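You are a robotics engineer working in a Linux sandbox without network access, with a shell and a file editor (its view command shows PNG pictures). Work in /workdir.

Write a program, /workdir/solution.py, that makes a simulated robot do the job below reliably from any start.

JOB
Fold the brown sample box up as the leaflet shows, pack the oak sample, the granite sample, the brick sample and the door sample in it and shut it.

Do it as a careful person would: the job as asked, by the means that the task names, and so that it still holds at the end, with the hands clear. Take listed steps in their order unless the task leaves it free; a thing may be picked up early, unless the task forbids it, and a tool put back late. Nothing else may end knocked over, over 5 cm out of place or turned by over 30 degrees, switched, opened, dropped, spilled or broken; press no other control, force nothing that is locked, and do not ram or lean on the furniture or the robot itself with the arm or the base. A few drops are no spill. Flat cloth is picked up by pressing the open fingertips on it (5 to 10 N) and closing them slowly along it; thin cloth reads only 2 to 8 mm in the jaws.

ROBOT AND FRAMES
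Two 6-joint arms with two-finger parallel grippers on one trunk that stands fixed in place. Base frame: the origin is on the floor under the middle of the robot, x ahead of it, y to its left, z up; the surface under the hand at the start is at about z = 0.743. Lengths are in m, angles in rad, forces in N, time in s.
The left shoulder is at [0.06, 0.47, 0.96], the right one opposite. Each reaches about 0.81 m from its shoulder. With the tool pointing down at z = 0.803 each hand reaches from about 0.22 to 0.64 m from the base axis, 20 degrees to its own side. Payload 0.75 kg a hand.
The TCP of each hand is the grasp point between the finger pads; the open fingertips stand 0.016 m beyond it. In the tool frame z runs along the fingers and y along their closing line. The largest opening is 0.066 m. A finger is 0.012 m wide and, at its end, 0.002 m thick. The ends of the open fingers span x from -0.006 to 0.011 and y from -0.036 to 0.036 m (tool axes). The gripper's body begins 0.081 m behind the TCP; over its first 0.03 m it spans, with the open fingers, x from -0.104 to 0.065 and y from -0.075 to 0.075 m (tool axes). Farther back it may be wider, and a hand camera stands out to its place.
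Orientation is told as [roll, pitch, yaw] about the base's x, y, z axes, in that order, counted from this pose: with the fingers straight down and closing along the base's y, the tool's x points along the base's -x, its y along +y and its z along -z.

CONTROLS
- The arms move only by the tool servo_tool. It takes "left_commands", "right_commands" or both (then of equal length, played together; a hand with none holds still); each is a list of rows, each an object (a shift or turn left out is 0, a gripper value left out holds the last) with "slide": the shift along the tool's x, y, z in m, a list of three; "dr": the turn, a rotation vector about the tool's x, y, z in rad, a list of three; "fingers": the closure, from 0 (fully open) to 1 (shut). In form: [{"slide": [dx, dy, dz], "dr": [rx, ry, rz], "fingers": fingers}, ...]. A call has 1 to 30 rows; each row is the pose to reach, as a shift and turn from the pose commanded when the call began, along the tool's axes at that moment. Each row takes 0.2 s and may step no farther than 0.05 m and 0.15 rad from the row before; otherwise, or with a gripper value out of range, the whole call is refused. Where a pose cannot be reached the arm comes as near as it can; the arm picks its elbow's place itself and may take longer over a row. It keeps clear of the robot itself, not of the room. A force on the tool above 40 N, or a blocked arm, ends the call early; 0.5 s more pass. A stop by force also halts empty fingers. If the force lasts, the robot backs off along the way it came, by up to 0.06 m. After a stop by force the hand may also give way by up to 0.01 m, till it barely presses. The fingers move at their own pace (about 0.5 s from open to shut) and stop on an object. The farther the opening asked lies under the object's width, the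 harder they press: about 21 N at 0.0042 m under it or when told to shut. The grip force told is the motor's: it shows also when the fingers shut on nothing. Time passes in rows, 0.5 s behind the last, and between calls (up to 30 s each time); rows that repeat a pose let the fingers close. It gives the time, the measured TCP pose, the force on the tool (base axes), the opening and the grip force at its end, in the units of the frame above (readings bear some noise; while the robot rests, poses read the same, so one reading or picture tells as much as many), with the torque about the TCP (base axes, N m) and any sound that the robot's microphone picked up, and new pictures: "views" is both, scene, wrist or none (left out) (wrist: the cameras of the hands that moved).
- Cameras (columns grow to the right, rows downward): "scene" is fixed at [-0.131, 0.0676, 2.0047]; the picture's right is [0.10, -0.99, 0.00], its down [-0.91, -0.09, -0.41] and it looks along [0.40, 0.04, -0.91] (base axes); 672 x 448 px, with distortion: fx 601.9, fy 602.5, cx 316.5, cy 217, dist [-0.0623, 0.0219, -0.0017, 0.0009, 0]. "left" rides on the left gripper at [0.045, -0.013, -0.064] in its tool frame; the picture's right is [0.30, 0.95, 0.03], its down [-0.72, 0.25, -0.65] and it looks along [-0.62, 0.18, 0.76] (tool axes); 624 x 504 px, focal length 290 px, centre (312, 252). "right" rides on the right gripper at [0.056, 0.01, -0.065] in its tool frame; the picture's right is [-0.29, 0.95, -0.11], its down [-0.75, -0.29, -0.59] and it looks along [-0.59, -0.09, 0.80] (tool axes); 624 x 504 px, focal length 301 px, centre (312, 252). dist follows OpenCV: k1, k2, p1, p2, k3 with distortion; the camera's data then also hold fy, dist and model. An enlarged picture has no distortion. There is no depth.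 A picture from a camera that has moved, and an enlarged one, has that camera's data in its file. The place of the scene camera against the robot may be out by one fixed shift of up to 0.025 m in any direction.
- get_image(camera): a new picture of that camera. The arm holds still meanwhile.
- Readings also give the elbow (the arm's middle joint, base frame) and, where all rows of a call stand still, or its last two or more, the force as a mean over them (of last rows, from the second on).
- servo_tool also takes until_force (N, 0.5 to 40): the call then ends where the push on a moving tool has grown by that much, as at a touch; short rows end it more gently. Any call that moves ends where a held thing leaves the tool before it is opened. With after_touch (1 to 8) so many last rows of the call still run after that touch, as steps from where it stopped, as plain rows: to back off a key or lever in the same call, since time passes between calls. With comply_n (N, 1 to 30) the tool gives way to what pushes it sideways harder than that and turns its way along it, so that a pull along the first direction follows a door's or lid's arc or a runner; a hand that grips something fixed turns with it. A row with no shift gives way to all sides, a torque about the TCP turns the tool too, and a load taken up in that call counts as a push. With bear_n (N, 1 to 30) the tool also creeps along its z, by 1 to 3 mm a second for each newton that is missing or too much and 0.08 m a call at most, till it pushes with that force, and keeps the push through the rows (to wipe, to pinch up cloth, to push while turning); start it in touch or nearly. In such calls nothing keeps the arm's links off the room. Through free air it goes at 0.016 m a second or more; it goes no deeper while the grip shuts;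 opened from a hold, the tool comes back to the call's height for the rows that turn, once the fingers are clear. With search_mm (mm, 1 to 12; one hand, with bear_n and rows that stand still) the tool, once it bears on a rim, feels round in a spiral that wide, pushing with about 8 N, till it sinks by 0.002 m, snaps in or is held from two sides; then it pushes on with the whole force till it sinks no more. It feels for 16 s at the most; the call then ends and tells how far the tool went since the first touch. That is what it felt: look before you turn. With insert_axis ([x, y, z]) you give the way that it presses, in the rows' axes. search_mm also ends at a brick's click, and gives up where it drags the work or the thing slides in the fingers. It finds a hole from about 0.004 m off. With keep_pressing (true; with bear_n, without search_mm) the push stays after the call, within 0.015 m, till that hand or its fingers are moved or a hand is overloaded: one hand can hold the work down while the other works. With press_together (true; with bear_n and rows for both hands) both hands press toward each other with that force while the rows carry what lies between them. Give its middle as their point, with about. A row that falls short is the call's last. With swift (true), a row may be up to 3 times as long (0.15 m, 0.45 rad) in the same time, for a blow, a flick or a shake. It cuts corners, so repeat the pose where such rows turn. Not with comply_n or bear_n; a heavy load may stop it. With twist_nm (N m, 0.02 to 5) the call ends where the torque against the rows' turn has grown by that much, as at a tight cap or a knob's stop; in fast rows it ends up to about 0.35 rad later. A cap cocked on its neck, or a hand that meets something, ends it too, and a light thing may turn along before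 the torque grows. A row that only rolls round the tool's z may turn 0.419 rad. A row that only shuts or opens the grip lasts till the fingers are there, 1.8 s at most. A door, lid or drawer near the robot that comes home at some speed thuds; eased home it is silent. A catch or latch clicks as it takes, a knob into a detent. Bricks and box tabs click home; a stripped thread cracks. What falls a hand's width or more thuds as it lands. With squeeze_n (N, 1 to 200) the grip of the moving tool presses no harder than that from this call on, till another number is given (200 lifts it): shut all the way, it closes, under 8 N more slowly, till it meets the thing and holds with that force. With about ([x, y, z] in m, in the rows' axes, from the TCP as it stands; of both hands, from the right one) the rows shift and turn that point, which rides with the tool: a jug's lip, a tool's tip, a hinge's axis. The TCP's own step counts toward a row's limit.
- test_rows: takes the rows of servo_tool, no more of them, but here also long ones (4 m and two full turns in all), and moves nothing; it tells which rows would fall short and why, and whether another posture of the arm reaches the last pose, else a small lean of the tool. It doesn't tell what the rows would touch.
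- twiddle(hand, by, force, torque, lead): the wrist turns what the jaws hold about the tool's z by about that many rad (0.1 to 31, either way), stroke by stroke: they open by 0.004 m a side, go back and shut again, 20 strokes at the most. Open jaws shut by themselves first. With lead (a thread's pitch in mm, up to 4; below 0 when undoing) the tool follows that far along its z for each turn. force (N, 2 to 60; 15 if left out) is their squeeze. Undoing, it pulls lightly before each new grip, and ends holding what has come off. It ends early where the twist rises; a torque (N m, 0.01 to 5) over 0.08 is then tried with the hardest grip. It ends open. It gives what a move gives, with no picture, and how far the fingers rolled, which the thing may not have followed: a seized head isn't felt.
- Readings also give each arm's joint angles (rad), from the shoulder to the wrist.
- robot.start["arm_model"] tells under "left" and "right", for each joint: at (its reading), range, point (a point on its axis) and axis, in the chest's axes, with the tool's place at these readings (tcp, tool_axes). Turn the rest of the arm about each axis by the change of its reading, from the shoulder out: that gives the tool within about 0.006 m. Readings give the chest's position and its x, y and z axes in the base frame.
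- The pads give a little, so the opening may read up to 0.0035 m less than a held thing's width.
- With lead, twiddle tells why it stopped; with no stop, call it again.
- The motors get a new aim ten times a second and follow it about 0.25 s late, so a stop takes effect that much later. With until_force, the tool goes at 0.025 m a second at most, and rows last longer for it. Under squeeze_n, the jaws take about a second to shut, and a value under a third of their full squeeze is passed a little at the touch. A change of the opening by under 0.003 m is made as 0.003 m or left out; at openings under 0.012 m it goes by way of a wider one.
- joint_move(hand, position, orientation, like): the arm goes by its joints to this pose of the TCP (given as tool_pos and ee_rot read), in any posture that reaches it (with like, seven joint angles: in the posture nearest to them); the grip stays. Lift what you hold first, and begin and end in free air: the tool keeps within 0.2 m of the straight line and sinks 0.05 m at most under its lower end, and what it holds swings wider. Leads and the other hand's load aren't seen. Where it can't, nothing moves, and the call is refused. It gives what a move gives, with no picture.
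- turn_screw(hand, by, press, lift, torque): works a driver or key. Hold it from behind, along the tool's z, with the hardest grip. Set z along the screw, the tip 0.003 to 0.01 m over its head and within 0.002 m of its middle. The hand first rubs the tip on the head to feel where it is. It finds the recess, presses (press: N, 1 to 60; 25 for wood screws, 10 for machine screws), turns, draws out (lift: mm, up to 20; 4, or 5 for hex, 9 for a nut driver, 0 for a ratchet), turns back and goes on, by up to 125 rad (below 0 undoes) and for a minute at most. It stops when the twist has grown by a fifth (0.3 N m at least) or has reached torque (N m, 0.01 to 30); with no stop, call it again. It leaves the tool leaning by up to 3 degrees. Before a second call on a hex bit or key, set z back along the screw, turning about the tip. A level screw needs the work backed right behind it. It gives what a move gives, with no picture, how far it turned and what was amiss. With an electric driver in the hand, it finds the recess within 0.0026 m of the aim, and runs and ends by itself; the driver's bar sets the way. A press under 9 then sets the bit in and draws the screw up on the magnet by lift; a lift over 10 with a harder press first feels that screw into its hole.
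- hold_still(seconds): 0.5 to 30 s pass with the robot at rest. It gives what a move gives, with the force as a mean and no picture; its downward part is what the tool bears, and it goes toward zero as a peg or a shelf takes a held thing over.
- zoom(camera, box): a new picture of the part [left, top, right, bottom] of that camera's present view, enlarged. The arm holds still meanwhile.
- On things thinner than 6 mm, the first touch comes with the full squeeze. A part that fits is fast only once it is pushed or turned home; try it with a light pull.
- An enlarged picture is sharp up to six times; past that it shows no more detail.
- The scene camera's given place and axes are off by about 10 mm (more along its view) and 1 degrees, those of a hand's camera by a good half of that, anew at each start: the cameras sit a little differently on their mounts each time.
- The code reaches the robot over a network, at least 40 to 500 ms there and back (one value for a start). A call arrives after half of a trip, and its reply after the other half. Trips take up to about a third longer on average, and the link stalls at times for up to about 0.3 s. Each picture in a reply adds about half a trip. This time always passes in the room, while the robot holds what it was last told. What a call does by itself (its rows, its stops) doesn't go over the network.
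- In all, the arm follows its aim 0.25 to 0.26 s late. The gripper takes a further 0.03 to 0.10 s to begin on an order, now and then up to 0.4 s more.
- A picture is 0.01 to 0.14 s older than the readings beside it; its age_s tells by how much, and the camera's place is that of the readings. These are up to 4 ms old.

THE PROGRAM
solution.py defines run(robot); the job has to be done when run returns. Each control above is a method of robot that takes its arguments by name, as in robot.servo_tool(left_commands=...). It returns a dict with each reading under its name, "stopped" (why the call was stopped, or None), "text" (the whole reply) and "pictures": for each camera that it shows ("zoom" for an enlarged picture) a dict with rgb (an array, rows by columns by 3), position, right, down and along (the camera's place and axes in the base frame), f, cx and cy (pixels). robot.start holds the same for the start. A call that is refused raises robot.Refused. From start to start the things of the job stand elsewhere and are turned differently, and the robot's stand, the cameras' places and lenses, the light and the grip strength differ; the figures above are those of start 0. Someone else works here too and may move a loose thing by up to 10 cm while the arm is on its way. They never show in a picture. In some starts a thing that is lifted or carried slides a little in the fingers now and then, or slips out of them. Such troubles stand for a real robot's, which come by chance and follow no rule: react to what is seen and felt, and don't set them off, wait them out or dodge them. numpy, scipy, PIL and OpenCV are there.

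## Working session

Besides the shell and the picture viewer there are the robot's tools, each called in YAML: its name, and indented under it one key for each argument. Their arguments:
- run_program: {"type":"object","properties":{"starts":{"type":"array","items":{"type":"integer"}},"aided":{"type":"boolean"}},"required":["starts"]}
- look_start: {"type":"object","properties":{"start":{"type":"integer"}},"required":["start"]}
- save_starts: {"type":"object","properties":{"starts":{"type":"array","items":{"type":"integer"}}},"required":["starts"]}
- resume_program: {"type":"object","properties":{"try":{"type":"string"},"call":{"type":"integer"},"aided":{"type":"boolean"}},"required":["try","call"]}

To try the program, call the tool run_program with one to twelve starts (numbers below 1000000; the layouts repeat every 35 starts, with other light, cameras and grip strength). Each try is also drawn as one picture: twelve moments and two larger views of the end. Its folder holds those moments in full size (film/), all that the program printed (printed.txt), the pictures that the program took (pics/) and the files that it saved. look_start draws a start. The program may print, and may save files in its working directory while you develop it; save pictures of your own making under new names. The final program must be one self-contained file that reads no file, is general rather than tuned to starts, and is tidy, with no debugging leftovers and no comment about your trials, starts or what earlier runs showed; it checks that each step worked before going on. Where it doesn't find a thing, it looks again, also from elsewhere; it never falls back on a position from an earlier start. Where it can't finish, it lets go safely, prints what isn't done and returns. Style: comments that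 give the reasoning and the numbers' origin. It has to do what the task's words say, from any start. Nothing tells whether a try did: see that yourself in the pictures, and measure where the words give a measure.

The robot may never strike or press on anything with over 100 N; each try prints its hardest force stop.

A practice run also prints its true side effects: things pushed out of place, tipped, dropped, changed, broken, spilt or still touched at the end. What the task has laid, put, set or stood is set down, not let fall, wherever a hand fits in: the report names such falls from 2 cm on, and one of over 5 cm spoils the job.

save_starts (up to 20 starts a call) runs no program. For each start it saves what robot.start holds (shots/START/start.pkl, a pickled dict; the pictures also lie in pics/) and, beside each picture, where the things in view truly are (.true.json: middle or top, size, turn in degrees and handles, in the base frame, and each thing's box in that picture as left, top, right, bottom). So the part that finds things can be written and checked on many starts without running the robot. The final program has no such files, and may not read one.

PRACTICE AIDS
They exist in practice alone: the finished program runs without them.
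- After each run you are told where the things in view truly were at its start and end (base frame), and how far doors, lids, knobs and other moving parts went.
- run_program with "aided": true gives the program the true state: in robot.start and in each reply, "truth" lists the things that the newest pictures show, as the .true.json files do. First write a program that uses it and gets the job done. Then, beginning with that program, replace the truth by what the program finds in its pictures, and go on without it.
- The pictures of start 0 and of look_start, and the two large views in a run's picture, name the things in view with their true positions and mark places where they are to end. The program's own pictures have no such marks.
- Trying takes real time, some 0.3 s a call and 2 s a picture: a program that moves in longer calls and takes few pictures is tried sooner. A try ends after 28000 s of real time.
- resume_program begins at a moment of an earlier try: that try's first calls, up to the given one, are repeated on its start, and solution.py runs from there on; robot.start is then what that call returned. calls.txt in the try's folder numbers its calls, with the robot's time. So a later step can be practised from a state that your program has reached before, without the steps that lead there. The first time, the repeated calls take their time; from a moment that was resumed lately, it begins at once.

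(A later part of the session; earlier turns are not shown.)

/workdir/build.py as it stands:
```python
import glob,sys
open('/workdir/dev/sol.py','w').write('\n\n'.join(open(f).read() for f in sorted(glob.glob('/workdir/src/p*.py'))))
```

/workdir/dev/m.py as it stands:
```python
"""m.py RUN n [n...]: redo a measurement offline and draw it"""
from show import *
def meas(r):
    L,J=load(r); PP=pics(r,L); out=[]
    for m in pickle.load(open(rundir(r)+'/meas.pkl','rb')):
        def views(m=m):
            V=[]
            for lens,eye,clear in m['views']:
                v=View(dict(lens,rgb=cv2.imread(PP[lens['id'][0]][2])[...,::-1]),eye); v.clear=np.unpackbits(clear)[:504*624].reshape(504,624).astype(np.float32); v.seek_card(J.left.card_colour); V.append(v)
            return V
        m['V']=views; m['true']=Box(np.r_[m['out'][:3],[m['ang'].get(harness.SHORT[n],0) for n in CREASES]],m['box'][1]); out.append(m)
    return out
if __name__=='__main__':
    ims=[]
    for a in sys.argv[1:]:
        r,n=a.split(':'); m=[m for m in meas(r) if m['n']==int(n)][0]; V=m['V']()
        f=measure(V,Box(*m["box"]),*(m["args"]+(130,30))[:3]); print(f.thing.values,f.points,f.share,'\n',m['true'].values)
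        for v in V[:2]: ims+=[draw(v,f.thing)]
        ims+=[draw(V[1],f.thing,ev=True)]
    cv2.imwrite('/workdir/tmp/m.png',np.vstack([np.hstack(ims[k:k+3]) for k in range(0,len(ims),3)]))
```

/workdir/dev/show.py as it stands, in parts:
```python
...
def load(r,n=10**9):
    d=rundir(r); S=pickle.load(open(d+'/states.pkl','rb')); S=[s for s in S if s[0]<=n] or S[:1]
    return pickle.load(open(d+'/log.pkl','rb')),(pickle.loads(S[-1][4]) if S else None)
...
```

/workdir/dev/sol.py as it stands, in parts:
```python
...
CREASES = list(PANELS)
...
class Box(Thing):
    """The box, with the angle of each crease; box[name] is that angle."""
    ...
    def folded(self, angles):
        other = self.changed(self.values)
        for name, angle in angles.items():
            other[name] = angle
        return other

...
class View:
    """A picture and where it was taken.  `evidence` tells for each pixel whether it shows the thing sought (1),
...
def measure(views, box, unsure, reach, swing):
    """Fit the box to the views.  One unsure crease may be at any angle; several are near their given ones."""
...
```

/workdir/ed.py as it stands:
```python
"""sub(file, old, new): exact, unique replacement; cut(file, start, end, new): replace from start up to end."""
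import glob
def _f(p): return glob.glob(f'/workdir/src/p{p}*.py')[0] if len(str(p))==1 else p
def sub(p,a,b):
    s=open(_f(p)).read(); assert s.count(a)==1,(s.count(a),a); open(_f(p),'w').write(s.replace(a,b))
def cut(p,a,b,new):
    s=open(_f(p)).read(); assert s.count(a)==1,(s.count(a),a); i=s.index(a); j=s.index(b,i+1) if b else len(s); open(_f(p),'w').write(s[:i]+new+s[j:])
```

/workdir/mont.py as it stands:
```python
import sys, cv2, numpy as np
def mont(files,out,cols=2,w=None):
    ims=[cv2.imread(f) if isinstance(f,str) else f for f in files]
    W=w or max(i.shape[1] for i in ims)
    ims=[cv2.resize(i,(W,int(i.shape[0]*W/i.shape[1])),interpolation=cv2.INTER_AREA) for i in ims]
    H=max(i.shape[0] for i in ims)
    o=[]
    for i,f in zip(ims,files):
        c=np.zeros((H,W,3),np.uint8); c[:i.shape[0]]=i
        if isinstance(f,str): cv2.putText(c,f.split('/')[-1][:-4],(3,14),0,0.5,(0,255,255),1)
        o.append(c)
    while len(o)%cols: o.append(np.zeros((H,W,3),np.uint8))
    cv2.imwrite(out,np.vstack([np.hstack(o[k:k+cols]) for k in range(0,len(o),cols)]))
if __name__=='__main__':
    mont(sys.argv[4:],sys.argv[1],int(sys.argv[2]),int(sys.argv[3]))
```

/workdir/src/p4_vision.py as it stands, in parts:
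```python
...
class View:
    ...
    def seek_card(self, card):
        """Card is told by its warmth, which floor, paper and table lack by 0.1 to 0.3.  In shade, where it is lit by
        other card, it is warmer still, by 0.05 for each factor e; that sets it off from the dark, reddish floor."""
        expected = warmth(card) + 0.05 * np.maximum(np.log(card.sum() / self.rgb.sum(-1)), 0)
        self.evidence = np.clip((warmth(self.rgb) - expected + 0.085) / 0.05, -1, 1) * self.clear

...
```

View /workdir/tmp/o.png

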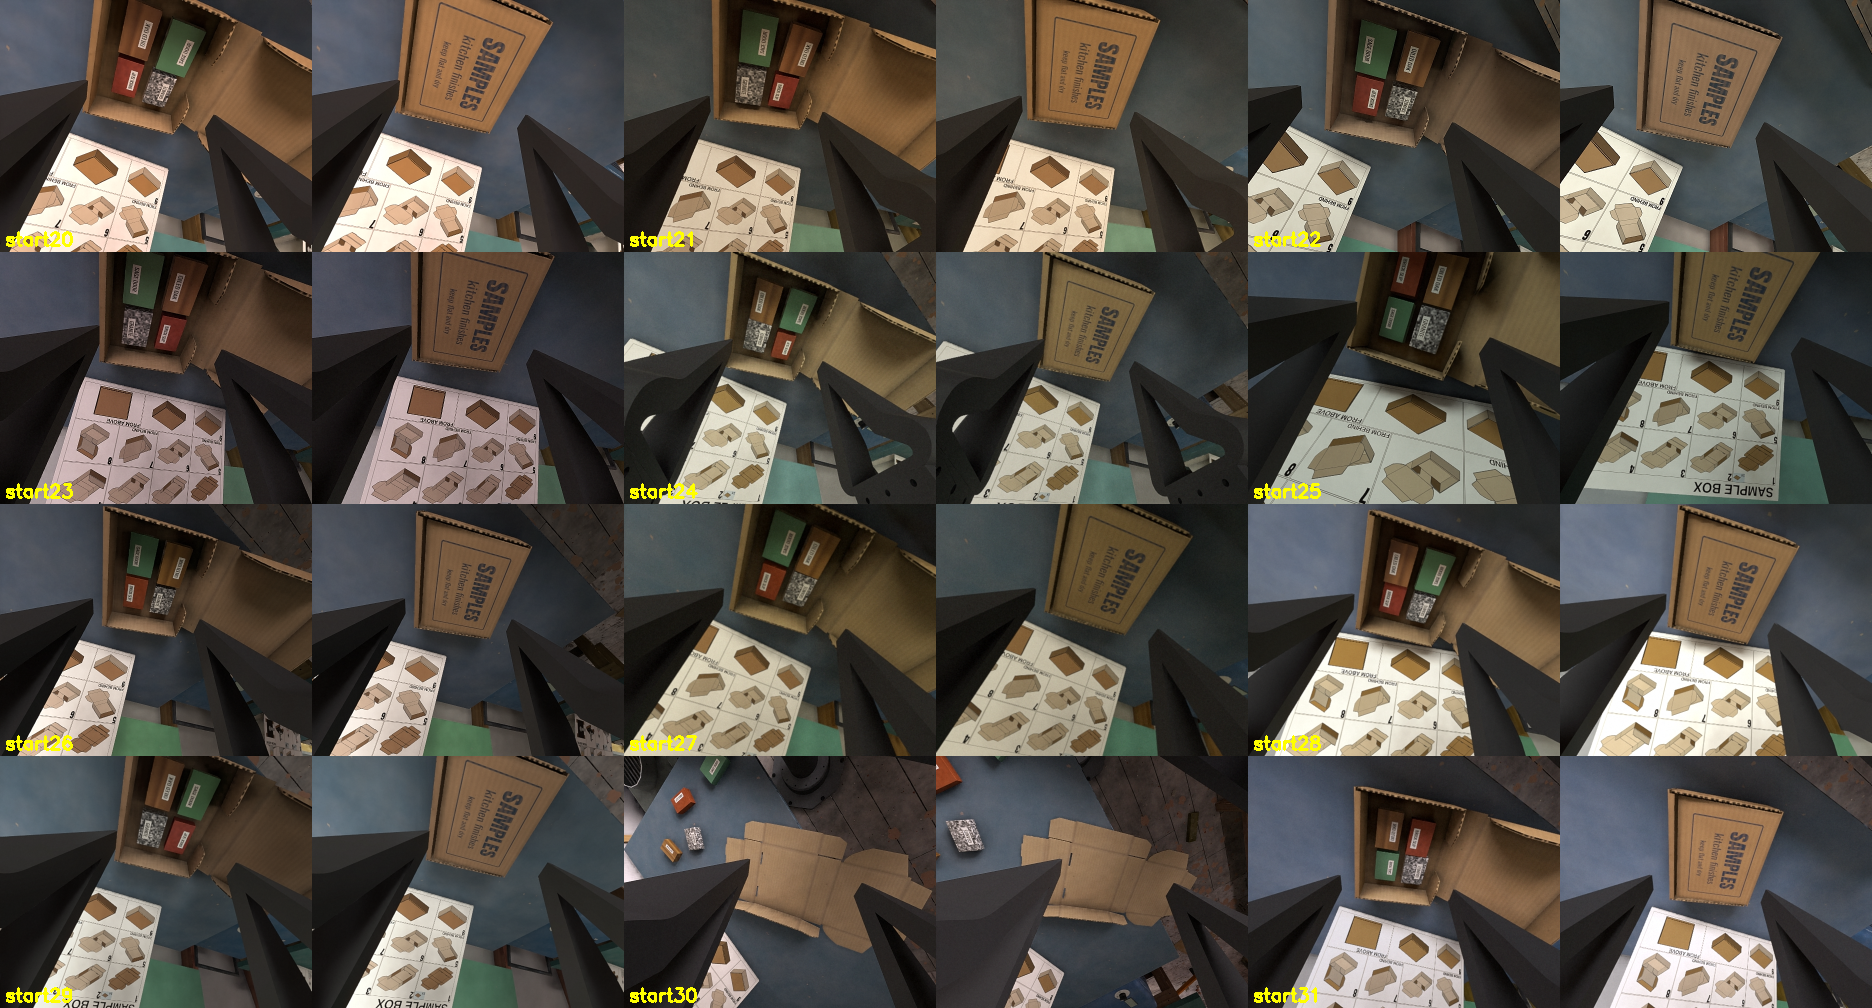

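View /workdir/runs/080_start28/film.png

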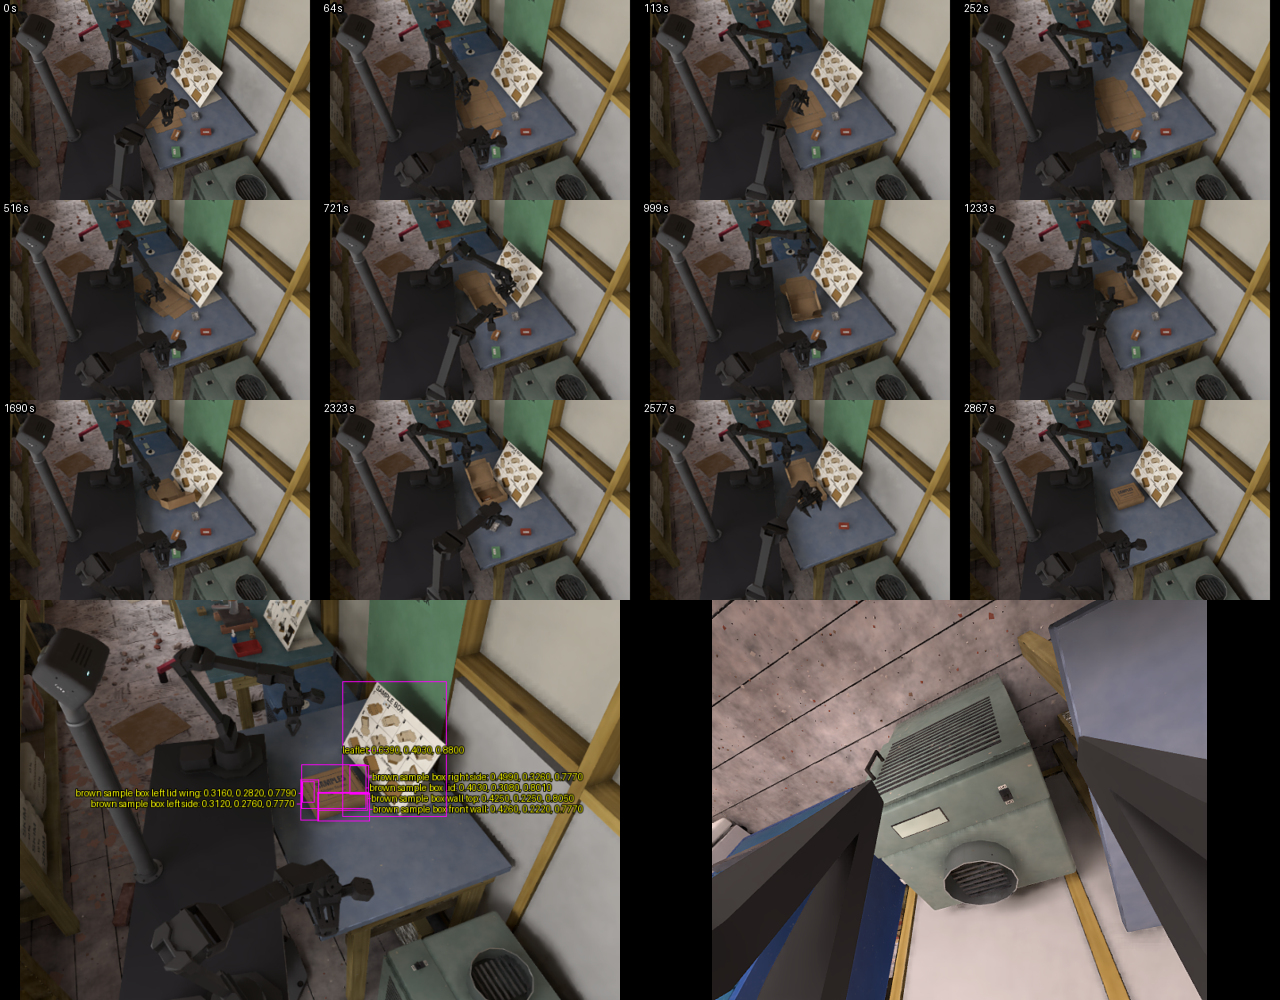

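```bash
cd /workdir; cat src/pa_folding.py
```

```text
# ---------------------------------------------------------------------------------------------------------- folding

LEANS = (0, -8, 8, -16, 16, -24, 24)


def joined(stages, count=None):
    """A plan made of a fold's stages, or of the first so many."""
    return lambda box, style: sum(stages(box, style)[:count], [])


def swept(box, name):
    """The box's corners while one of its flaps comes upright."""
    return np.concatenate([box.folded({name: angle}).corners() for angle in (55, 70, 90)])


class Folder(Placer):
    """The ways of folding.  The box weighs next to nothing, so in each the table takes the counter force."""

    def lean_share(self, style):
        """Which fingertip bears the hand: 1 for the outer one alone, -1 for the inner one."""
        axes, force = self.left.at()[:3, :3], self.left.reading("ft_force")
        torque = 1e3 * self.left.reading("torque") - np.cross(TIP_BEYOND_TCP * axes[:, 2], force)
        return torque @ np.cross(style.flip * axes[:, 1], Z) / max(force[2], 12) / (self.left.opening() / 2)

    def pry_up(self, name):
        """Start a flap that lies flat.  One fingertip stands behind its crease, the other on the table at its
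        edge; they squeeze, and as the hand leans over the crease, friction takes the edge along."""
        arm, width, press = self.left, PANELS[name].width, 22
        wide = min(WIDEST, width + 14)
        tilt = -np.degrees(CARD / wide) - 1

        def way(box, style, tilt, opening, grip=None, press=press):
            foot = (width + 4.5 - wide - max(tilt, 0) / 15, CARD / 2)
            return Way(across(box.crease(name), style, foot, 90 + tilt, -opening / 2), grip, press)

        def plan(box, style):
            ways = [way(box, style, t, wide) for t in (tilt, 15, 30, 45)]
            return [Way(raised(ways[0].pose, 25), wide, box=swept(box, name))] + ways

        style = self.approach(plan, LEANS[:5])
        at = partial(way, self.box, style)
        arm.squeeze = 15
        arm.move(raised(at(tilt, wide).pose, 10), pace=6)
        arm.settle()
        arm.bear([at(tilt, wide, press=3)], -99, 10, pace=4)
        # The outer fingertip lands first.  Lean back till the inner one bears most: then both are down.  It must
        # bear 25 N, or its friction (0.6) cannot hold the squeeze.
        for _ in range(10):
            arm.bear([at(tilt, wide)], 26, 28, pace=4, planted=True)
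            share = self.lean_share(style)
            if share > -0.35:
                tilt += 0.8 + 0.6 * min(share, 1)
            elif arm.reading("ft_force")[2] > 23:
                break
        arm.bear([at(tilt, wide - d, width - 3) for d in (1, 3, 4.5, 4.5, 4.5)], 26, 28, per_call=5, planted=True)
        held = arm.opening()
        self.expect({name: 18})
        for tilt in np.r_[tilt + np.arange(1.5, 12, 2), np.linspace(tilt + 15, 44, 7)]:
            arm.bear([at(tilt, held)], *((25, 27) if tilt < 15 else (21, 23)), planted=True)
            if arm.opening() < width - 2:  # A fingertip has slipped.
                break
        if arm.reading("grasp_force") > 4:
            self.let_creep()
        # The flap is eased back before it is let go, or it would kick the box away.
        arm.follow(sweep(lambda tilt, press: at(tilt, held, None, press), [(tilt, press - 3), (tilt / 2, 6)], 6),
                   planted=True)
        arm.follow([Way(raised(arm.aim(), 3), WIDEST)] * 3 + [Way(raised(arm.aim(), 30))], pace=8)

    def bend(self, name, top):
        """Pull a started flap upright between the closing fingers, and bend it over to the angle top."""
        arm, width = self.left, PANELS[name].width

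        def stages(box, style):
            crease, start = box.crease(name), min(box[name], 90)
            depth = min(16, width * sin(start) - 3)
            radius = width - depth

            def wedge(angle, spare):
                # The outer finger lies against the flap's edge, the inner one's tip on its face.  Friction keeps
                # the edge from sliding, so the hand has to rise with it.
                opening = CARD + depth / np.tan(np.radians(angle))
                tip = polar(width, angle, CARD / 2) - (0, depth)
                return Way(across(crease, style, tip, 90, min(opening, WIDEST - spare) / 2), spare and opening + spare)

            def over(angle, direction, opening, grip, press):
                return Way(across(crease, style, polar(radius, angle, CARD / 2), direction, opening / 2), grip, press)

            # Leaning past 147 degrees, the hand would touch the table.  To go farther it opens and stands up
            # again, and its upper fingertip alone presses the flap down.
            spare, rest = 12 if start < 60 else 28, KEEPS * top + 4
            firm = (top, top, CARD, 0, 4) if top <= 147 else (141, 141, CARD, 0, 4)
            onward = [[firm, (rest, rest, CARD, 0, 0)]] if top <= 147 else [
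                [firm, (145, 120, 20, 20, 7), (150, 100, 26, 26, 8), (top, 92, 26, 26, 8)],
                [(top, 92, 26, 26, 8), (140, 100, 26, 26, 5), (120, 110, 20, 20, 2), (rest, rest, 20, 20, 0)]]
            return ([Way(raised(wedge(start, spare).pose, 25), wedge(start, spare).width, box=swept(box, name))],
                    sweep(wedge, [(start, spare)] + [(start, 0)] * 2, 3) + sweep(wedge, [(start, 0), (90, 0)], 20),
                    sweep(over, [(90, 90, CARD, 0, 0), firm]), *(sweep(over, keys) for keys in onward))

        style = self.approach(joined(stages), LEANS)
        _, upright, *onward, back = stages(self.box, style)
        arm.settle()
        self.expect({name: KEEPS * top})
        arm.squeeze = 22  # Squeezed harder, the flap would be driven into the table like a strut.
        arm.follow(upright, pace=6)
        self.pinch(thickest=8)
        # A side's ears will catch on the flat walls beside them, and stay bent back by some 9 degrees.
        self.box = self.box.folded({ear: -9 for ear in CREASES if PANELS[ear].parent == name})
        for ways in onward:
            arm.follow(ways)
            self.let_creep()
        arm.follow(back)
        arm.let_go(34, 35)

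    def turn_ear(self, name, top):
        """Take an ear from above and turn it in.  The right hand rests on the box, which would turn along."""
        def stages(box, style):
            crease, start = box.crease(name), box[name]
            up = np.sign(crease[2, 1])

            def way(angle, above=0, grip=0):
                return Way(crease @ turn(Y, -angle) @ hand_pose((33, up * (11 + above), 0), -up * Y, style.flip * Z),
                           grip, 2 * (grip == 0))

            return ([way(start, 30, 28), way(start, 0, 28)],
                    sweep(way, [[start], [top]], 28), sweep(way, [[top], [KEEPS * top + 3]], 10))

        arm, style = self.left, self.approach(joined(stages), steadied=True)
        down, round_, back = stages(self.box, style)
        arm.follow(down, pace=8)
        arm.settle(2)
        self.pinch()
        self.expect({name: KEEPS * top})
        arm.follow(round_)
        self.let_creep()
        arm.follow(back)
        arm.let_go(30, 35)
        self.stop_steadying()

    def tip_forward(self):
        """Crease the front wall by tipping the box over on it.  The grip on the near side is only a pivot: the
        hand drags it forward over the crease and presses down beyond it.  The hand cannot lean aside here; where
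        its reach is short, the box is tipped less far by the style's lean."""
        def stages(box, style):
            crease, side, corners = box.crease("front wall"), box.crease("near side"), box.corners()
            along = (inv(crease) @ side)[1, 3]

            def way(tilt, direction, drag, press, lift=0):
                motion = crease @ shift((drag, 0, lift)) @ turn(Y, tilt)
                back = crease[:3, :3] @ (cos(direction), 0, sin(direction))
                return Way(hand_pose(moved(motion, (-16, along, 41)) - 13 * back, -back, style.flip * crease[:3, 1]),
                           0, press, moved(motion @ inv(crease), corners))

            # At the end the hand's body just clears the side's edge.
            tilt, direction = 92 - style.lean, 46 + style.lean
            ways = sweep(way, [(0, 108, 0, 0), (20, 73, 15, 3), (45, 53, 30, 16), (24 + tilt / 2, direction, 35, 16),
                               (tilt, direction, 35, 8)])
            hold = turn(side[:3, 1], 90 - box["near side"], side[:3, 3]) @ ways[0].pose
            # The grip creeps up the side by as much as 8 mm, so the hand ends that much higher.  Leaning back past
            # 128 degrees, its body would strike the back ear.
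            return ([Way(hold @ shift(-45 * Z), 28), Way(hold)], ways,
                    sweep(way, [(tilt, direction, 35, 8, 0), (50, 88, 35, 0, 0), (4, 128, 35, 0, 8)]))

        arm, style = self.left, self.approach(joined(stages), (0, 16))
        down, over, back = stages(self.box, style)
        arm.follow(down, pace=8)
        arm.settle()
        self.pinch()
        self.box.values[:2] = moved(self.box.pose, -35 * Y)[:2]
        self.expect({"front wall": KEEPS * (90 - style.lean)})
        arm.bear(over, -99, 22, per_call=4)
        self.let_creep()
        arm.bear(back, -99, 26, per_call=8)
        arm.fingers(28)
        arm.rise(60, pace=12)

    def roll_front(self):
        """Stand the front wall against the ears, roll the inner wall over them and click its tabs home."""
        def stages(box, style):
            crease, wall = box.crease("front wall"), box["front wall"]
            inner = wall + box["wall top"] + box["inner wall"]

            def way(finger, wall, inner, reach, direction, opening, drag=-4, press=0):
                # One fingertip (1: the outer, -1: the inner) lies on the inner wall, this reach from its crease.
                tip = polar(55, wall) + polar(7, min(inner, 168)) + polar(reach, inner, CARD / 2) - (drag, 0)
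                return Way(across(crease, style, tip, direction, finger * opening / 2),
                           opening * (opening > CARD), press)

            def pinching(height, direction, opening, grip, press):
                return Way(across(crease, style, (0, height), direction, opening / 2), grip, press)

            upright, curled = max(inner, 100), (92, 162, 12, 162, CARD, -10, 8)
            return ([way(1, wall, inner, reach, inner, CARD, 0)._replace(width=30) for reach in (70, 12)],
                    # Curl it over in the grip, till it slopes so little that a fingertip does not slide on it.
                    sweep(partial(way, 1), [(wall, inner, 12, inner, CARD, 0, 0),
                                            (92, upright, 12, upright, CARD, -20, 1), curled], 10),
                    # The outer finger presses it level while the inner one slips out from under it.  It presses
                    # close to the two creases, so that the first bends too: else the tabs would stay too high.
                    sweep(partial(way, 1, 92), [curled[1:6], (178, 11, 152, 32, -4), (184, 11, 115, 60, -4),
                                                (184, 11, 62, 60, -4), (184, 11, 62, 18, -4), (184, 11, 88, 18, -4)]),
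                    # The inner finger takes over, the outer one steps down behind the wall, and both close.
                    sweep(partial(way, -1, 92), [(182, 29, 90, 18), (186, 29, 118, 18), (186, 29, 110, 66),
                                                 (188, 29, 72, 66)]),
                    sweep(partial(way, -1, 92), [(188, 29, 72, 66, -4, 5), (192, 29, 75, 42, -2, 5),
                                                 (215, 31, 88, 37, 0, 6), (230, 35, 90, 32, 0, 6)])
                    + sweep(pinching, [(31, 90, 32, 32, 5), (18, 96, 27, 27, 2)], 6),
                    sweep(pinching, [(18, 96, 27, 27, 2), (15, 98, 20, 0, 2), (15, 90, 10, 0, 4)], 6),
                    # Leaning in and pressing, the inner fingertip drags the tabs down into their slots.
                    sweep(pinching, [(15, 90, 10, 0, 4), (13, 98, 10, 0, 6), (5, 98, 10, 0, 6), (5, 99, 10, 0, 6),
                                     (13, 90, 10, 0, 2)], 4),
                    sweep(pinching, [(13, 90, 18, 18, 0)] * 2 + [(19, 90, 18, 18, 0)] + [(19, 90, 10, 0, 0)] * 2, 3))

        arm, style = self.left, self.approach(joined(stages), LEANS)
        reach, curl, level, change, lower, close, seat, new_grip = stages(self.box, style)
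        arm.follow(reach, pace=8)
        arm.settle()
        self.pinch()
        self.expect(*({"front wall": a, "wall top": b, "inner wall": c}
                      for a, b, c in ((90, 80, 100), (45, 25, 35), (48, 40, 5), (52, 45, 55))))
        arm.follow(curl)
        arm.keep_height(level, 10)
        arm.keep_height(change, 9)
        arm.bear(lower, -99, 28, per_call=6)
        self.let_creep()
        arm.bear(close, -99, 28, per_call=6)
        self.pinch(5, 14)
        for way in seat + (new_grip + seat) * 3:
            if arm.clicks < 2:
                arm.bear([way], -99, 24)
        arm.let_go(44, 70)

    def swing_tray(self, *angles):
        """Take the tray by its front wall and swing it about the back wall's crease to each of these angles."""
        def stages(box, style):
            def way(angle, press):
                tilted = box.folded({"bottom": angle})
                return Way(across(tilted.crease("front wall"), style, (-3.5, 25), 90), 0, press, tilted.corners())

            keys = [(angle, 3 * (angle > 60)) for angle in (box["bottom"], *angles)]
            hold = way(*keys[0]).pose
            return [Way(hold @ shift(-50 * Z), 50), Way(hold)], *(sweep(way, ends, 12) for ends in zip(keys, keys[1:]))

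        arm, style = self.left, self.approach(joined(stages), LEANS)
        down, *creasing, last = stages(self.box, style)
        arm.follow(down, pace=8)
        self.pinch(6, 12)
        self.expect({"bottom": angles[-1], "back wall": 0 if angles[-1] else 35})
        for ways in creasing:
            arm.follow(ways)
            self.let_creep()
        arm.follow(last)
        arm.let_go(44, 60)

    def close_lid(self):
        """Swing the lid over with the fingers astride the tuck's fold, squeeze the tuck under so that it passes
        inside the front wall, and press the lid home.  The right hand keeps the box from sliding meanwhile."""
        def stages(box, style):
            crease, wall = box.crease("back wall"), box["back wall"] - 3

            def way(wall, lid, direction, opening, depth, press):
                # The outer fingertip lies on the lid at this depth behind the fold, aside from the right hand.
                tip = polar(55.1, wall) + polar(153.5, lid, CARD / 2) - polar(depth, max(direction, lid))
                return Way(across(crease, style, tip, direction, opening / 2, -48 * style.flip), opening, press,
                           box.folded({"back wall": wall, "lid": lid - wall}).corners())

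            def squeezed(lid, tuck):
                return 88, lid, lid + tuck / 2 - 88, 66 * cos(tuck / 2), 31, 0

            lid = wall + box["lid"]
            first = (wall, lid, np.interp(lid, (32, 70, 96, 120, 150), (75, 105, 125, 125, 86)), 66, 20, 0)
            keys = [(70, 70, 105, 66, 20, 0), (94, 94, 125, 66, 20, 1), (94, 120, 125, 66, 20, 2),
                    (91, 138, 110, 66, 16, 0), (91, 150, 86, 66, 16, 1), (89, 150, 91, 59, 31, 1),
                    squeezed(152, 85), squeezed(154, 110), squeezed(166, 110)]
            ways = sweep(way, [first] + [key for key in keys if key[1] > min(lid, 149)], 10)
            return ([Way(ways[0].pose @ shift(-75 * Z), WIDEST), ways[0]], ways,
                    sweep(way, [keys[-1], (88, 166, 133, 27, 31, 0), keys[-1]], 5),
                    sweep(way, [keys[-1], (88, 168, 115, 46, 31, 2)]),
                    sweep(way, [(88, 168, 115, 46, 31, 2), (88, 174, 100, 55, 31, 5), (90, 181, 100, 60, 31, 12)]))

        def landed():  # The tuck's edge should by then be 10 mm below the top of the wall.
            return (arm.at() - arm.aim())[2, 3] > 5

        arm, style = self.left, self.approach(joined(stages, 4), LEANS, steadied=True)
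        reach, swing, tighter, ease, home = stages(self.box, style)
        arm.follow(reach, pace=10)
        self.expect(*({"back wall": a, "lid": b, "tuck": c}
                      for a, b, c in ((89, 92, 88), (85, 80, 88), (65, 60, 68), (50, 50, 66), (42, 25, 64))))
        arm.bear(swing, -99, 22, per_call=10)
        if landed():
            arm.follow(tighter)
        if landed():
            raise Setback("the tuck has landed on the front wall")
        arm.follow(ease)
        self.stop_steadying()
        arm.bear(home, -99, 22, per_call=6)
        self.let_creep()
        arm.rise(60, pace=8)
```

```bash
cd /workdir; cat tmp/a.txt tmp/b.txt; cat > dev/d.py <<'E'
from show import *
A,B=(pickle.load(open(f'/workdir/tmp/cmp_{k}.pkl','rb')) for k in ('old','new'))
K=[k for k in A if max(A[k][2],B[k][2])>.7]; print(len(K))
np.set_printoptions(precision=3)
for X in (A,B):
    sh=np.array([X[k][2] for k in K]); print('share',np.percentile(sh,[1,5,25,50,75]))
    e=np.array([X[k][0][3+list(CREASES).index(n)]-X[k][3][3+list(CREASES).index(n)] for k in K for n in X[k][4] if len(X[k][4])==1]); print('err',len(e),np.percentile(e,[1,5,25,50,75,95,99]))
d=np.array([B[k][0][:3]-A[k][0][:3] for k in K]); print(np.percentile(d,[0,1,50,99,100],axis=0))
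for k in K:
    if B[k][2]<A[k][2]-.07: print(k[:2],A[k][1:3],B[k][1:3])
E
./py dev/d.py; cat dev/syn.py
```

```text
real	10m12.133s
user	9m30.556s
sys	0m34.172s

real	10m12.628s
user	9m29.987s
sys	0m34.324s
484
share [0.691 0.776 0.906 0.944 0.968]
err 224 [-4.154 -2.037 -0.668 -0.097  0.696  2.485  4.539]
share [0.676 0.793 0.915 0.946 0.973]
err 224 [-3.793 -1.785 -0.565 -0.     0.667  3.1    3.854]
[[-1.081 -2.381 -0.319]
 [-0.425 -1.028 -0.171]
 [ 0.054 -0.024 -0.002]
 [ 1.036  0.889  0.134]
 [ 7.819  2.16   0.166]]
('077_start17', 1049) (622, np.float64(0.9187592319054653)) (450, np.float64(0.6267409470752089))
('077_start5', 401) (258, np.float64(0.9735849056603774)) (225, np.float64(0.8587786259541985))
('078_start49', 1100) (606, np.float64(0.7709923664122137)) (593, np.float64(0.6390086206896551))
('079_start39', 956) (671, np.float64(0.9853157121879589)) (577, np.float64(0.8809160305343512))
('079_start47', 1014) (422, np.float64(0.8194174757281554)) (318, np.float64(0.7082405345211581))
('079_start47', 1036) (569, np.float64(0.782668500687758)) (408, np.float64(0.6044444444444445))
('079_start47', 1082) (622, np.float64(0.7698019801980198)) (502, np.float64(0.6905089408528198))
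('079_start47', 1088) (1181, np.float64(0.7349097697573118)) (865, np.float64(0.6191839656406586))
"""syn.py a b: dry folding on made-up layouts"""
from show import *
from multiprocessing import Pool
import os
class Stop(Exception): pass
def base(i):
    d=[d for k in (i,i+35) for d in sorted(glob.glob(f'/workdir/runs/07*_start{k}'))]
    for r in d[::-1]:
        if r[-2:] in ('40','43'): continue
        S=[s for s in pickle.load(open(r+'/states.pkl','rb')) if s[3]==1]
        if S: return pickle.loads(S[0][4])
def layout(seed):
    g=np.random.default_rng(seed)
    for _ in range(60):
        i=int(g.integers(20)) if seed>=20 else seed; J=base(i)
        if J is None:
            if seed<20: return
            continue
        s,b,T=shot(i); S=samples_of(T,J.box.z)
        for _ in range(30):
            p=g.uniform((275,135,-31),(470,390,31)) if seed>=20 else J.box.values[:3]
            if seed>=100:
                L=J.room.leaflet; a=g.uniform(3,17); own=moved(inv(L.pose),np.zeros(3))
                N=turn(Z,a)@shift((g.choice([632,601,599,525,626,602,608,623,613,611,635,616,615,659,700,613,639,583,515,634])+g.uniform(-10,10),-own[1]+g.uniform(-100,100),0))@inv(L.pose)@J.box.pose
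                p=np.r_[N[:2,3],J.box.values[2]-L.values[2]+a]
                if p[0]<270 or not 130<p[1]<400: continue
            M=lying(p,0)@inv(lying(J.box.values[:3],0)); mv=lambda t:t.changed(np.r_[moved(M,np.r_[t.values[:2],0])[:2],t.values[2]+p[2]-J.box.values[2],t.values[3:]])
            P=np.array([mv(x).values[:2] for x in S])
            if seed<20 or P[:,0].min()>219 and P[:,0].max()<640 and mv(J.box).corners()[:,0].min()>65 and P[:,1].min()>-300:
                S=[mv(x) for x in S]; L=mv(J.room.leaflet); J.box=mv(J.box); J.room=Room(J.box); J.room.leaflet=L; J.room.samples=S
                for t in S+[L]: J.room.bears(t.corners())
                return J
def dry(seed):
    J=layout(seed); out=[]
    if J is None: return ''
    head='%d %s '%(seed,J.box.values[:3].round())
    for k,v in dict(packed=[],carried=None,underway=None).items(): J.__dict__.setdefault(k,v)
    no=lambda *a,**k:None; J.find_samples=J.park=J.carry=J.release=J.look=J.hover=J.steady=no; J.take=lambda *a:out.append('T')
    J.clear_workplace(); ch=J.room.choose; last=[]
    def choose(*a): last[:]=c=ch(*a); return c
    def slide(p): J.box.values[:3]=p
    J.room.choose=choose; J.slide_to=slide; ap=J.approach
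    def approach(*a,**k): ap(*a,**k); raise Stop
    J.approach=approach
    def do(m,*args,then={}):
        if os.environ.get('SAVE')==m:
            pickle.dump((J.box,J.room.samples,J.room.leaflet,J.room.ground),open(f'/workdir/tmp/syn{seed}.pkl','wb')); raise KeyError
        try: getattr(J,m)(*args)
        except Stop: e=''
        except Setback: e='!!'
        if last[2]<0 or e: out.append('%s%s %.0f%s'%(m[:4],''.join(w[0] for a in args[:1] for w in str(a).split()),last[2],e))
        if os.environ.get('AT')==m: from map import top; cv2.imwrite('/workdir/tmp/o.png',top(J))
        J.box=J.box.folded(then)
    def flap(n,a): do('pry_up',n,then={n:20}); do('bend',n,a/KEEPS,then={n:a,**{e:-9 for e in CREASES if PANELS[e].parent==n}})
    for s in ('far','near'): flap(s+' side',88)
    for s in ('far','near'): do('turn_ear',s+' front ear',141,then={s+' front ear':85})
    do('tip_forward',then={'front wall':50}); J.box.values[:2]=moved(J.box.pose,-35*Y)[:2]
    do('roll_front',then={'front wall':90,'wall top':85,'inner wall':95}); J.left.clicks=2
    for s in ('far','near'): do('turn_ear',s+' back ear',148,then={s+' back ear':88})
    do('swing_tray',94,38,then={'bottom':38})
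    for s in ('far','near'): flap(s+' wing',95)
    flap('tuck',65); do('swing_tray',0,then={'bottom':0,'back wall':35}); do('place_tray'); J.room.samples=[]; do('close_lid')
    return head+'; '.join(out) if set(out)-{'T'} else ''
def safe(s):
    try: return dry(s)
    except KeyError: return ''
if __name__=='__main__':
    for o in Pool(2).imap(safe,range(*map(int,sys.argv[1:3])) if len(sys.argv)==3 else map(int,sys.argv[1].split(','))):
        if o: print(o,flush=True)
```

```bash
cd /workdir; ./py dev/m.py 077_start17:1049 079_start47:1036 079_start39:956 | cut -c1-200; python3 -c "
import cv2; im=cv2.imread('tmp/m.png'); cv2.imwrite('tmp/m.png',cv2.resize(im,None,fx=.75,fy=.75,interpolation=cv2.INTER_AREA))"
```

```text
[383.1 258.   15.5   1.   93.8  88.  100.   83.5  95.4  72.   90.6  85.7  75.7  93.4  89.4  90.3  92.   91.7] 450 0.6267409470752089 
 [382.2 257.7  15.4   0.   89.5  84.3  94.9  87.9  94.4  85.4  89.7  89.6  89.5  93.6  89.7  89.6  89.5  93.9]
[397.8 283.1  15.3   2.   91.4  88.   99.   86.4  87.7  78.8  91.   86.2  89.   92.   89.5  86.5  84.2  83.2] 594 0.7654639175257731 
 [397.2 283.7  15.3   0.   89.5  82.6  96.6  87.8  94.5  85.3  89.7  89.6  89.5  91.6  89.7  89.6  89.5  91.8]
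[426.8 278.2  15.1  -0.   91.   88.  100.   87.   90.5  65.6  91.3  83.   92.2 101.4  87.   86.4  82.4  82.5] 577 0.8809160305343512 
 [426.  278.1  15.1   0.   89.5  82.1  97.1  87.9  94.4  85.5  89.7  89.6  89.5  98.1  89.7  89.6  89.5  95.1]
```

View /workdir/tmp/m.png

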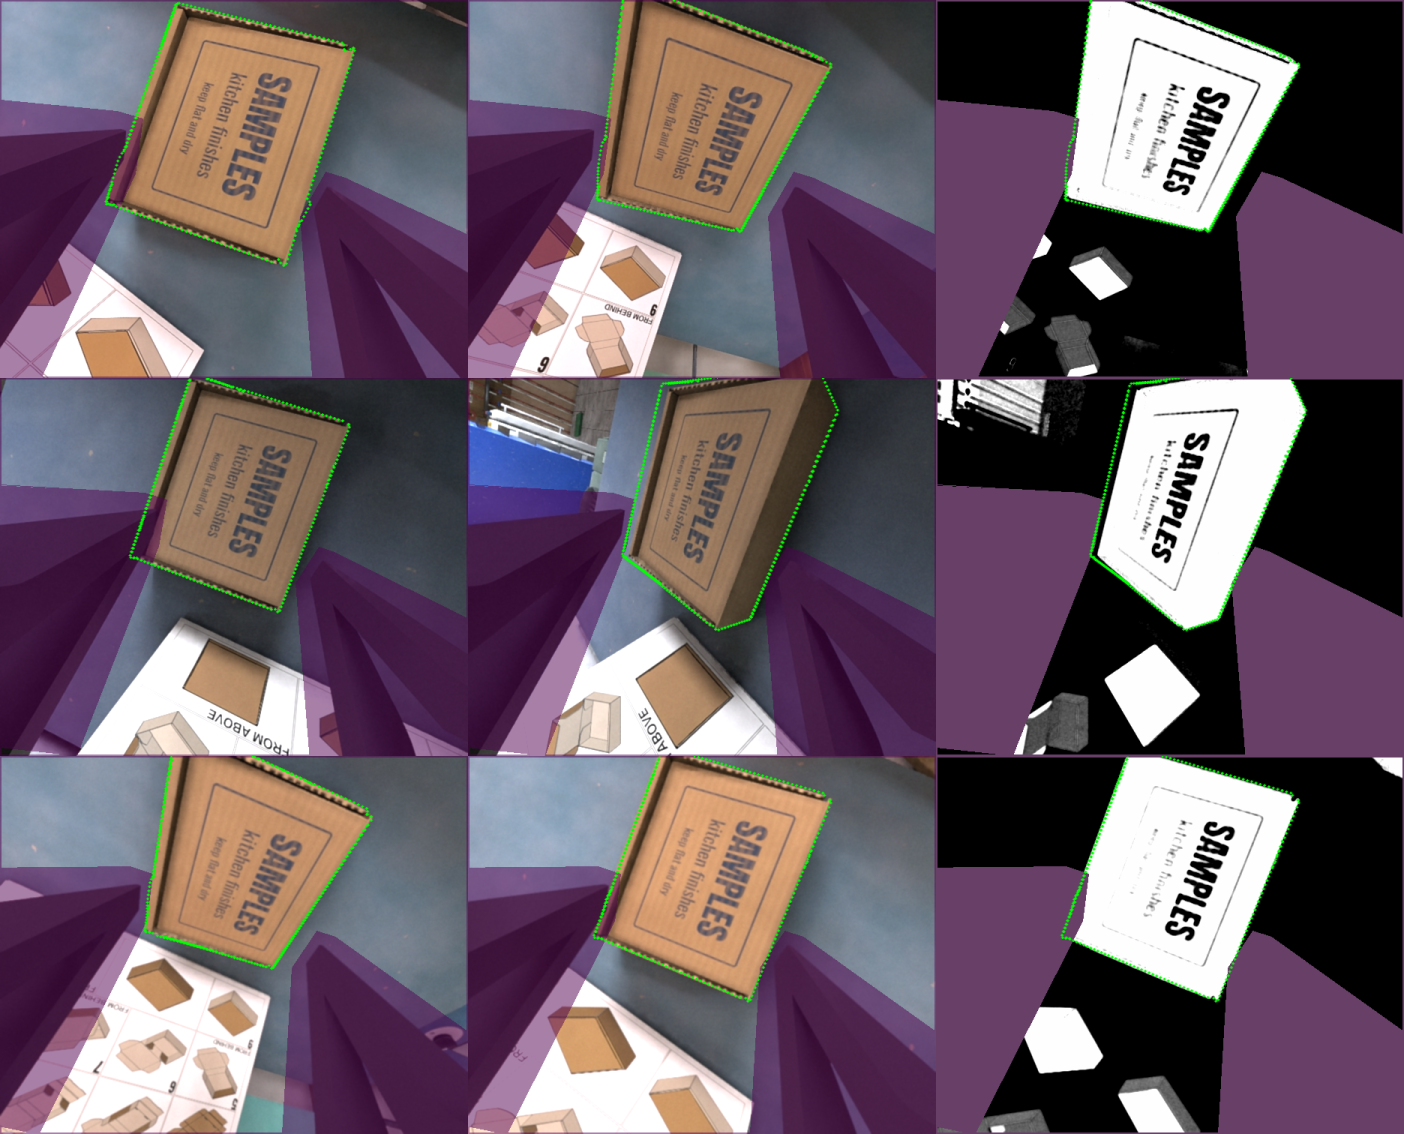

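```bash
cd /workdir; cat > dev/cmp.py <<'E'
from m import *
import sol
cv2.setNumThreads(1)
def seeker(g,k,cap,t):
    def seek(self,card):
        w=lambda c:c@np.float32([1-g/2,g,-1-g/2])/c.sum(-1)
        self.evidence=np.clip((w(self.rgb)-w(card)-k*np.clip(np.log(card.sum()/self.rgb.sum(-1)),0,cap)+t)/.05,-1,1)*self.clear
    return seek
out={}
for d in sorted(glob.glob('/workdir/runs/07[789]_*'))[int(sys.argv[1])::2]:
    r=d.split('/')[-1]
    for m in [m for m in meas(r) if m['true']['lid']>90 and Box(*m['box'])['lid']>85][:2]:
        o=out[r,m['n']]=[]
        for p in [(0,0,0,.08),(1,.05,.7,.085),(0,.05,.7,.08),(0,.04,.7,.08),(1,.03,.7,.08),(1,0,0,.075)]:
            View.seek_card=seeker(*p)
            o.append(measure(m['V'](),Box(*m["box"]),*(m["args"]+(130,30))[:3]).share)
pickle.dump(out,open(f'/workdir/tmp/cmp_{sys.argv[1]}.pkl','wb'))
E
cd dev; export OMP_NUM_THREADS=1 OPENBLAS_NUM_THREADS=1; python3 cmp.py 0 & python3 cmp.py 1; wait; python3 - <<'E'
import pickle,numpy as np
np.set_printoptions(precision=2,suppress=True)
A={}
for k in '01': A.update(pickle.load(open(f'/workdir/tmp/cmp_{k}.pkl','rb')))
S=np.array(list(A.values())); print(len(S)); print(np.percentile(S,[0,5,25,50,75],axis=0))
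for k,v in A.items():
    if min(v)<.78: print(k,np.array(v))
E
```

```text
39
[[0.6  0.63 0.63 0.63 0.73 0.57]
 [0.63 0.68 0.73 0.71 0.76 0.69]
 [0.86 0.87 0.92 0.92 0.92 0.86]
 [0.95 0.96 0.96 0.96 0.95 0.94]
 [0.97 0.97 0.97 0.98 0.97 0.96]]
('077_start10', 846) [0.62 0.63 0.63 0.63 0.92 0.93]
('077_start10', 852) [0.82 0.72 0.96 0.8  0.73 0.76]
('077_start12', 921) [0.66 0.96 0.96 0.97 0.88 0.95]
('077_start17', 1049) [0.92 0.9  0.63 0.94 0.92 0.63]
('077_start19', 830) [0.98 0.68 0.74 0.98 0.98 0.93]
('078_start35', 1042) [0.96 0.97 0.75 0.97 0.97 0.96]
('079_start39', 956) [0.99 0.99 0.99 0.99 0.76 0.98]
('079_start47', 1020) [0.6  0.74 0.74 0.72 0.74 0.57]
('079_start52', 1017) [0.63 0.91 0.92 0.65 0.91 0.84]
('077_start13', 1082) [0.95 0.97 0.74 0.96 0.97 0.96]
('077_start18', 957) [0.73 0.63 0.98 0.93 0.96 0.8 ]
('077_start5', 934) [0.88 0.69 0.96 0.91 0.95 0.77]
('077_start9', 1000) [0.97 0.75 0.96 0.96 0.96 0.94]
('078_start51', 957) [0.98 0.99 0.99 0.99 0.99 0.74]
('079_start46', 1157) [0.97 0.99 0.99 0.98 0.99 0.69]
```

```bash
cd /workdir; cat > tmp/e.py <<'E'
from ed import *
sub(4,'0.05 * np.maximum(np.log(card.sum() / self.rgb.sum(-1)), 0)','0.035 * np.clip(np.log2(card.sum() / self.rgb.sum(-1)), 0, 1)')
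sub(4,'it is warmer still, by 0.05 for each factor e; that sets it off from the dark, reddish floor.','it is warmer still, by 0.035 at half the light; that sets it off from the dark, reddish floor.')
E
PYTHONPATH=. python3 tmp/e.py; python3 build.py; cat > dev/cmp.py <<'E'
from m import *
cv2.setNumThreads(1)
out={}
for d in sorted(glob.glob('/workdir/runs/07[789]_*'))[int(sys.argv[1])::2]:
    r=d.split('/')[-1]
    for m in [m for m in meas(r) if m['true']['lid']>90 and Box(*m['box'])['lid']>85][:2]:
        o=out[r,m['n']]=[]; V=m['V'](); b=Box(*m["box"])
        for bb,u in [(b,m['args'][0]),(b,['back wall','lid']),(b,[]),(b.folded({'back wall':88,'lid':94,'tuck':94}),m['args'][0]),(b.folded({'back wall':88,'lid':94,'tuck':110}),m['args'][0])]:
            o.append(measure(V,bb,u,*(m["args"]+(130,30))[1:3]).share)
pickle.dump(out,open(f'/workdir/tmp/cmp_{sys.argv[1]}.pkl','wb'))
E
cd dev; export OMP_NUM_THREADS=1 OPENBLAS_NUM_THREADS=1; python3 cmp.py 0 & python3 cmp.py 1; wait; cat > cmp2.py <<'E'
import pickle,numpy as np
np.set_printoptions(precision=2,suppress=True)
A={}
for k in '01': A.update(pickle.load(open(f'/workdir/tmp/cmp_{k}.pkl','rb')))
S=np.array(list(A.values())); print(len(S)); print(np.percentile(S,[0,5,25,50,75],axis=0))
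for k,v in A.items():
    if min(v)<.78: print(k,np.array(v))
E
python3 cmp2.py
```

```text
39
[[0.63 0.69 0.69 0.64 0.71]
 [0.69 0.71 0.74 0.67 0.82]
 [0.91 0.9  0.86 0.89 0.93]
 [0.95 0.95 0.94 0.95 0.96]
 [0.97 0.97 0.97 0.97 0.98]]
('077_start10', 846) [0.95 0.95 0.69 0.72 0.93]
('077_start10', 852) [0.72 0.72 0.88 0.95 0.93]
('077_start17', 1049) [0.9  0.92 0.69 0.64 0.92]
('077_start19', 830) [0.68 0.69 0.92 0.72 0.97]
('078_start35', 1042) [0.97 0.75 0.96 0.68 0.71]
('079_start47', 1020) [0.74 0.74 0.75 0.64 0.75]
('077_start18', 957) [0.63 0.71 0.93 0.95 0.96]
('077_start5', 934) [0.69 0.75 0.89 0.94 0.93]
('077_start9', 1000) [0.75 0.75 0.96 0.96 0.96]
```

```bash
cd /workdir; cat > dev/d.py <<'E'
from m import *
import sol
R=sol.refine
def rf(*a,**k):
    f=R(*a,**k); print('  ',a[4:],f.points,'%.2f'%f.share,f.thing.values[3:].round()); return f
sol.refine=rf
print(CREASES)
for r,n in (('077_start18',957),('077_start19',830),('079_start47',1020)):
    m=[m for m in meas(r) if m['n']==n][0]; V=m['V'](); b=Box(*m['box']); print(b.values[3:].round(),m['true'].values[3:].round())
    f=measure(V,b,m['args'][0],130,30)
    rf(V,f.thing,np.r_[5,5,2,np.zeros(15)],(1,.003),(4,3))
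E
./py dev/d.py
```

```text
['bottom', 'front wall', 'wall top', 'inner wall', 'back wall', 'lid', 'tuck', 'far side', 'far front ear', 'far back ear', 'far wing', 'near side', 'near front ear', 'near back ear', 'near wing']
[  0.  91.  88. 100.  89.  92.  88.  90.  82.  90.  92.  89.  86.  90.  95.] [ 0. 90. 84. 95. 88. 94. 85. 90. 90. 90. 92. 90. 90. 90. 94.]
   ((20, 10, 4),) 524 0.80 [  0.  91.  83. 100.  86.  83.  82.  91.  85.  90.  92.  88.  86.  90.  93.]
   ((20, 10, 4),) 700 0.97 [  0.  91.  71. 100.  86.  93.  80.  92.  86.  90.  92.  89.  87.  90.  95.]
   ((4, 3),) 415 0.63 [  0.  91.  85. 100.  86.  77.  74.  91.  86.  90.  93.  89.  86.  90.  94.]
   ((4, 3),) 411 0.64 [  0.  91.  88. 100.  86.  77.  74.  91.  86.  90.  92.  89.  87.  90.  95.]
[ -0.  91.  88. 100.  89.  92.  88.  89.  85.  92.  96.  89.  86.  91.  96.] [ 0. 90. 82. 97. 88. 94. 86. 90. 90. 90. 96. 90. 90. 90. 96.]
   ((20, 10, 4),) 431 0.71 [ -0.  91.  76. 100.  86.  81.  85.  92.  85.  92.  96.  89.  86.  91.  96.]
   ((20, 10, 4),) 601 0.96 [ -0.  92.  72. 100.  86.  93.  80.  90.  85.  92.  96.  89.  87.  91.  96.]
   ((4, 3),) 397 0.68 [ -0.  92.  87. 100.  86.  79.  82.  91.  85.  92.  96.  89.  87.  91.  96.]
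   ((4, 3),) 429 0.69 [ -0.  92.  88. 100.  86.  79.  83.  91.  85.  92.  96.  89.  87.  91.  96.]
[ 2. 93. 88. 99. 89. 92. 78. 89. 84. 89. 92. 90. 89. 89. 90.] [ 0. 90. 83. 97. 88. 94. 85. 90. 90. 90. 92. 90. 90. 90. 92.]
   ((20, 10, 4),) 490 0.72 [ 2. 91. 88. 99. 87. 86. 78. 90. 84. 89. 92. 90. 84. 89. 90.]
   ((20, 10, 4),) 463 0.67 [ 2. 90. 88. 99. 88. 79. 78. 91. 84. 89. 92. 90. 89. 85. 90.]
   ((4, 3),) 552 0.74 [ 2. 90. 76. 99. 88. 81. 79. 90. 84. 89. 93. 89. 89. 84. 90.]
   ((4, 3),) 565 0.75 [ 2. 90. 88. 99. 88. 81. 79. 90. 84. 89. 92. 89. 89. 84. 90.]
```

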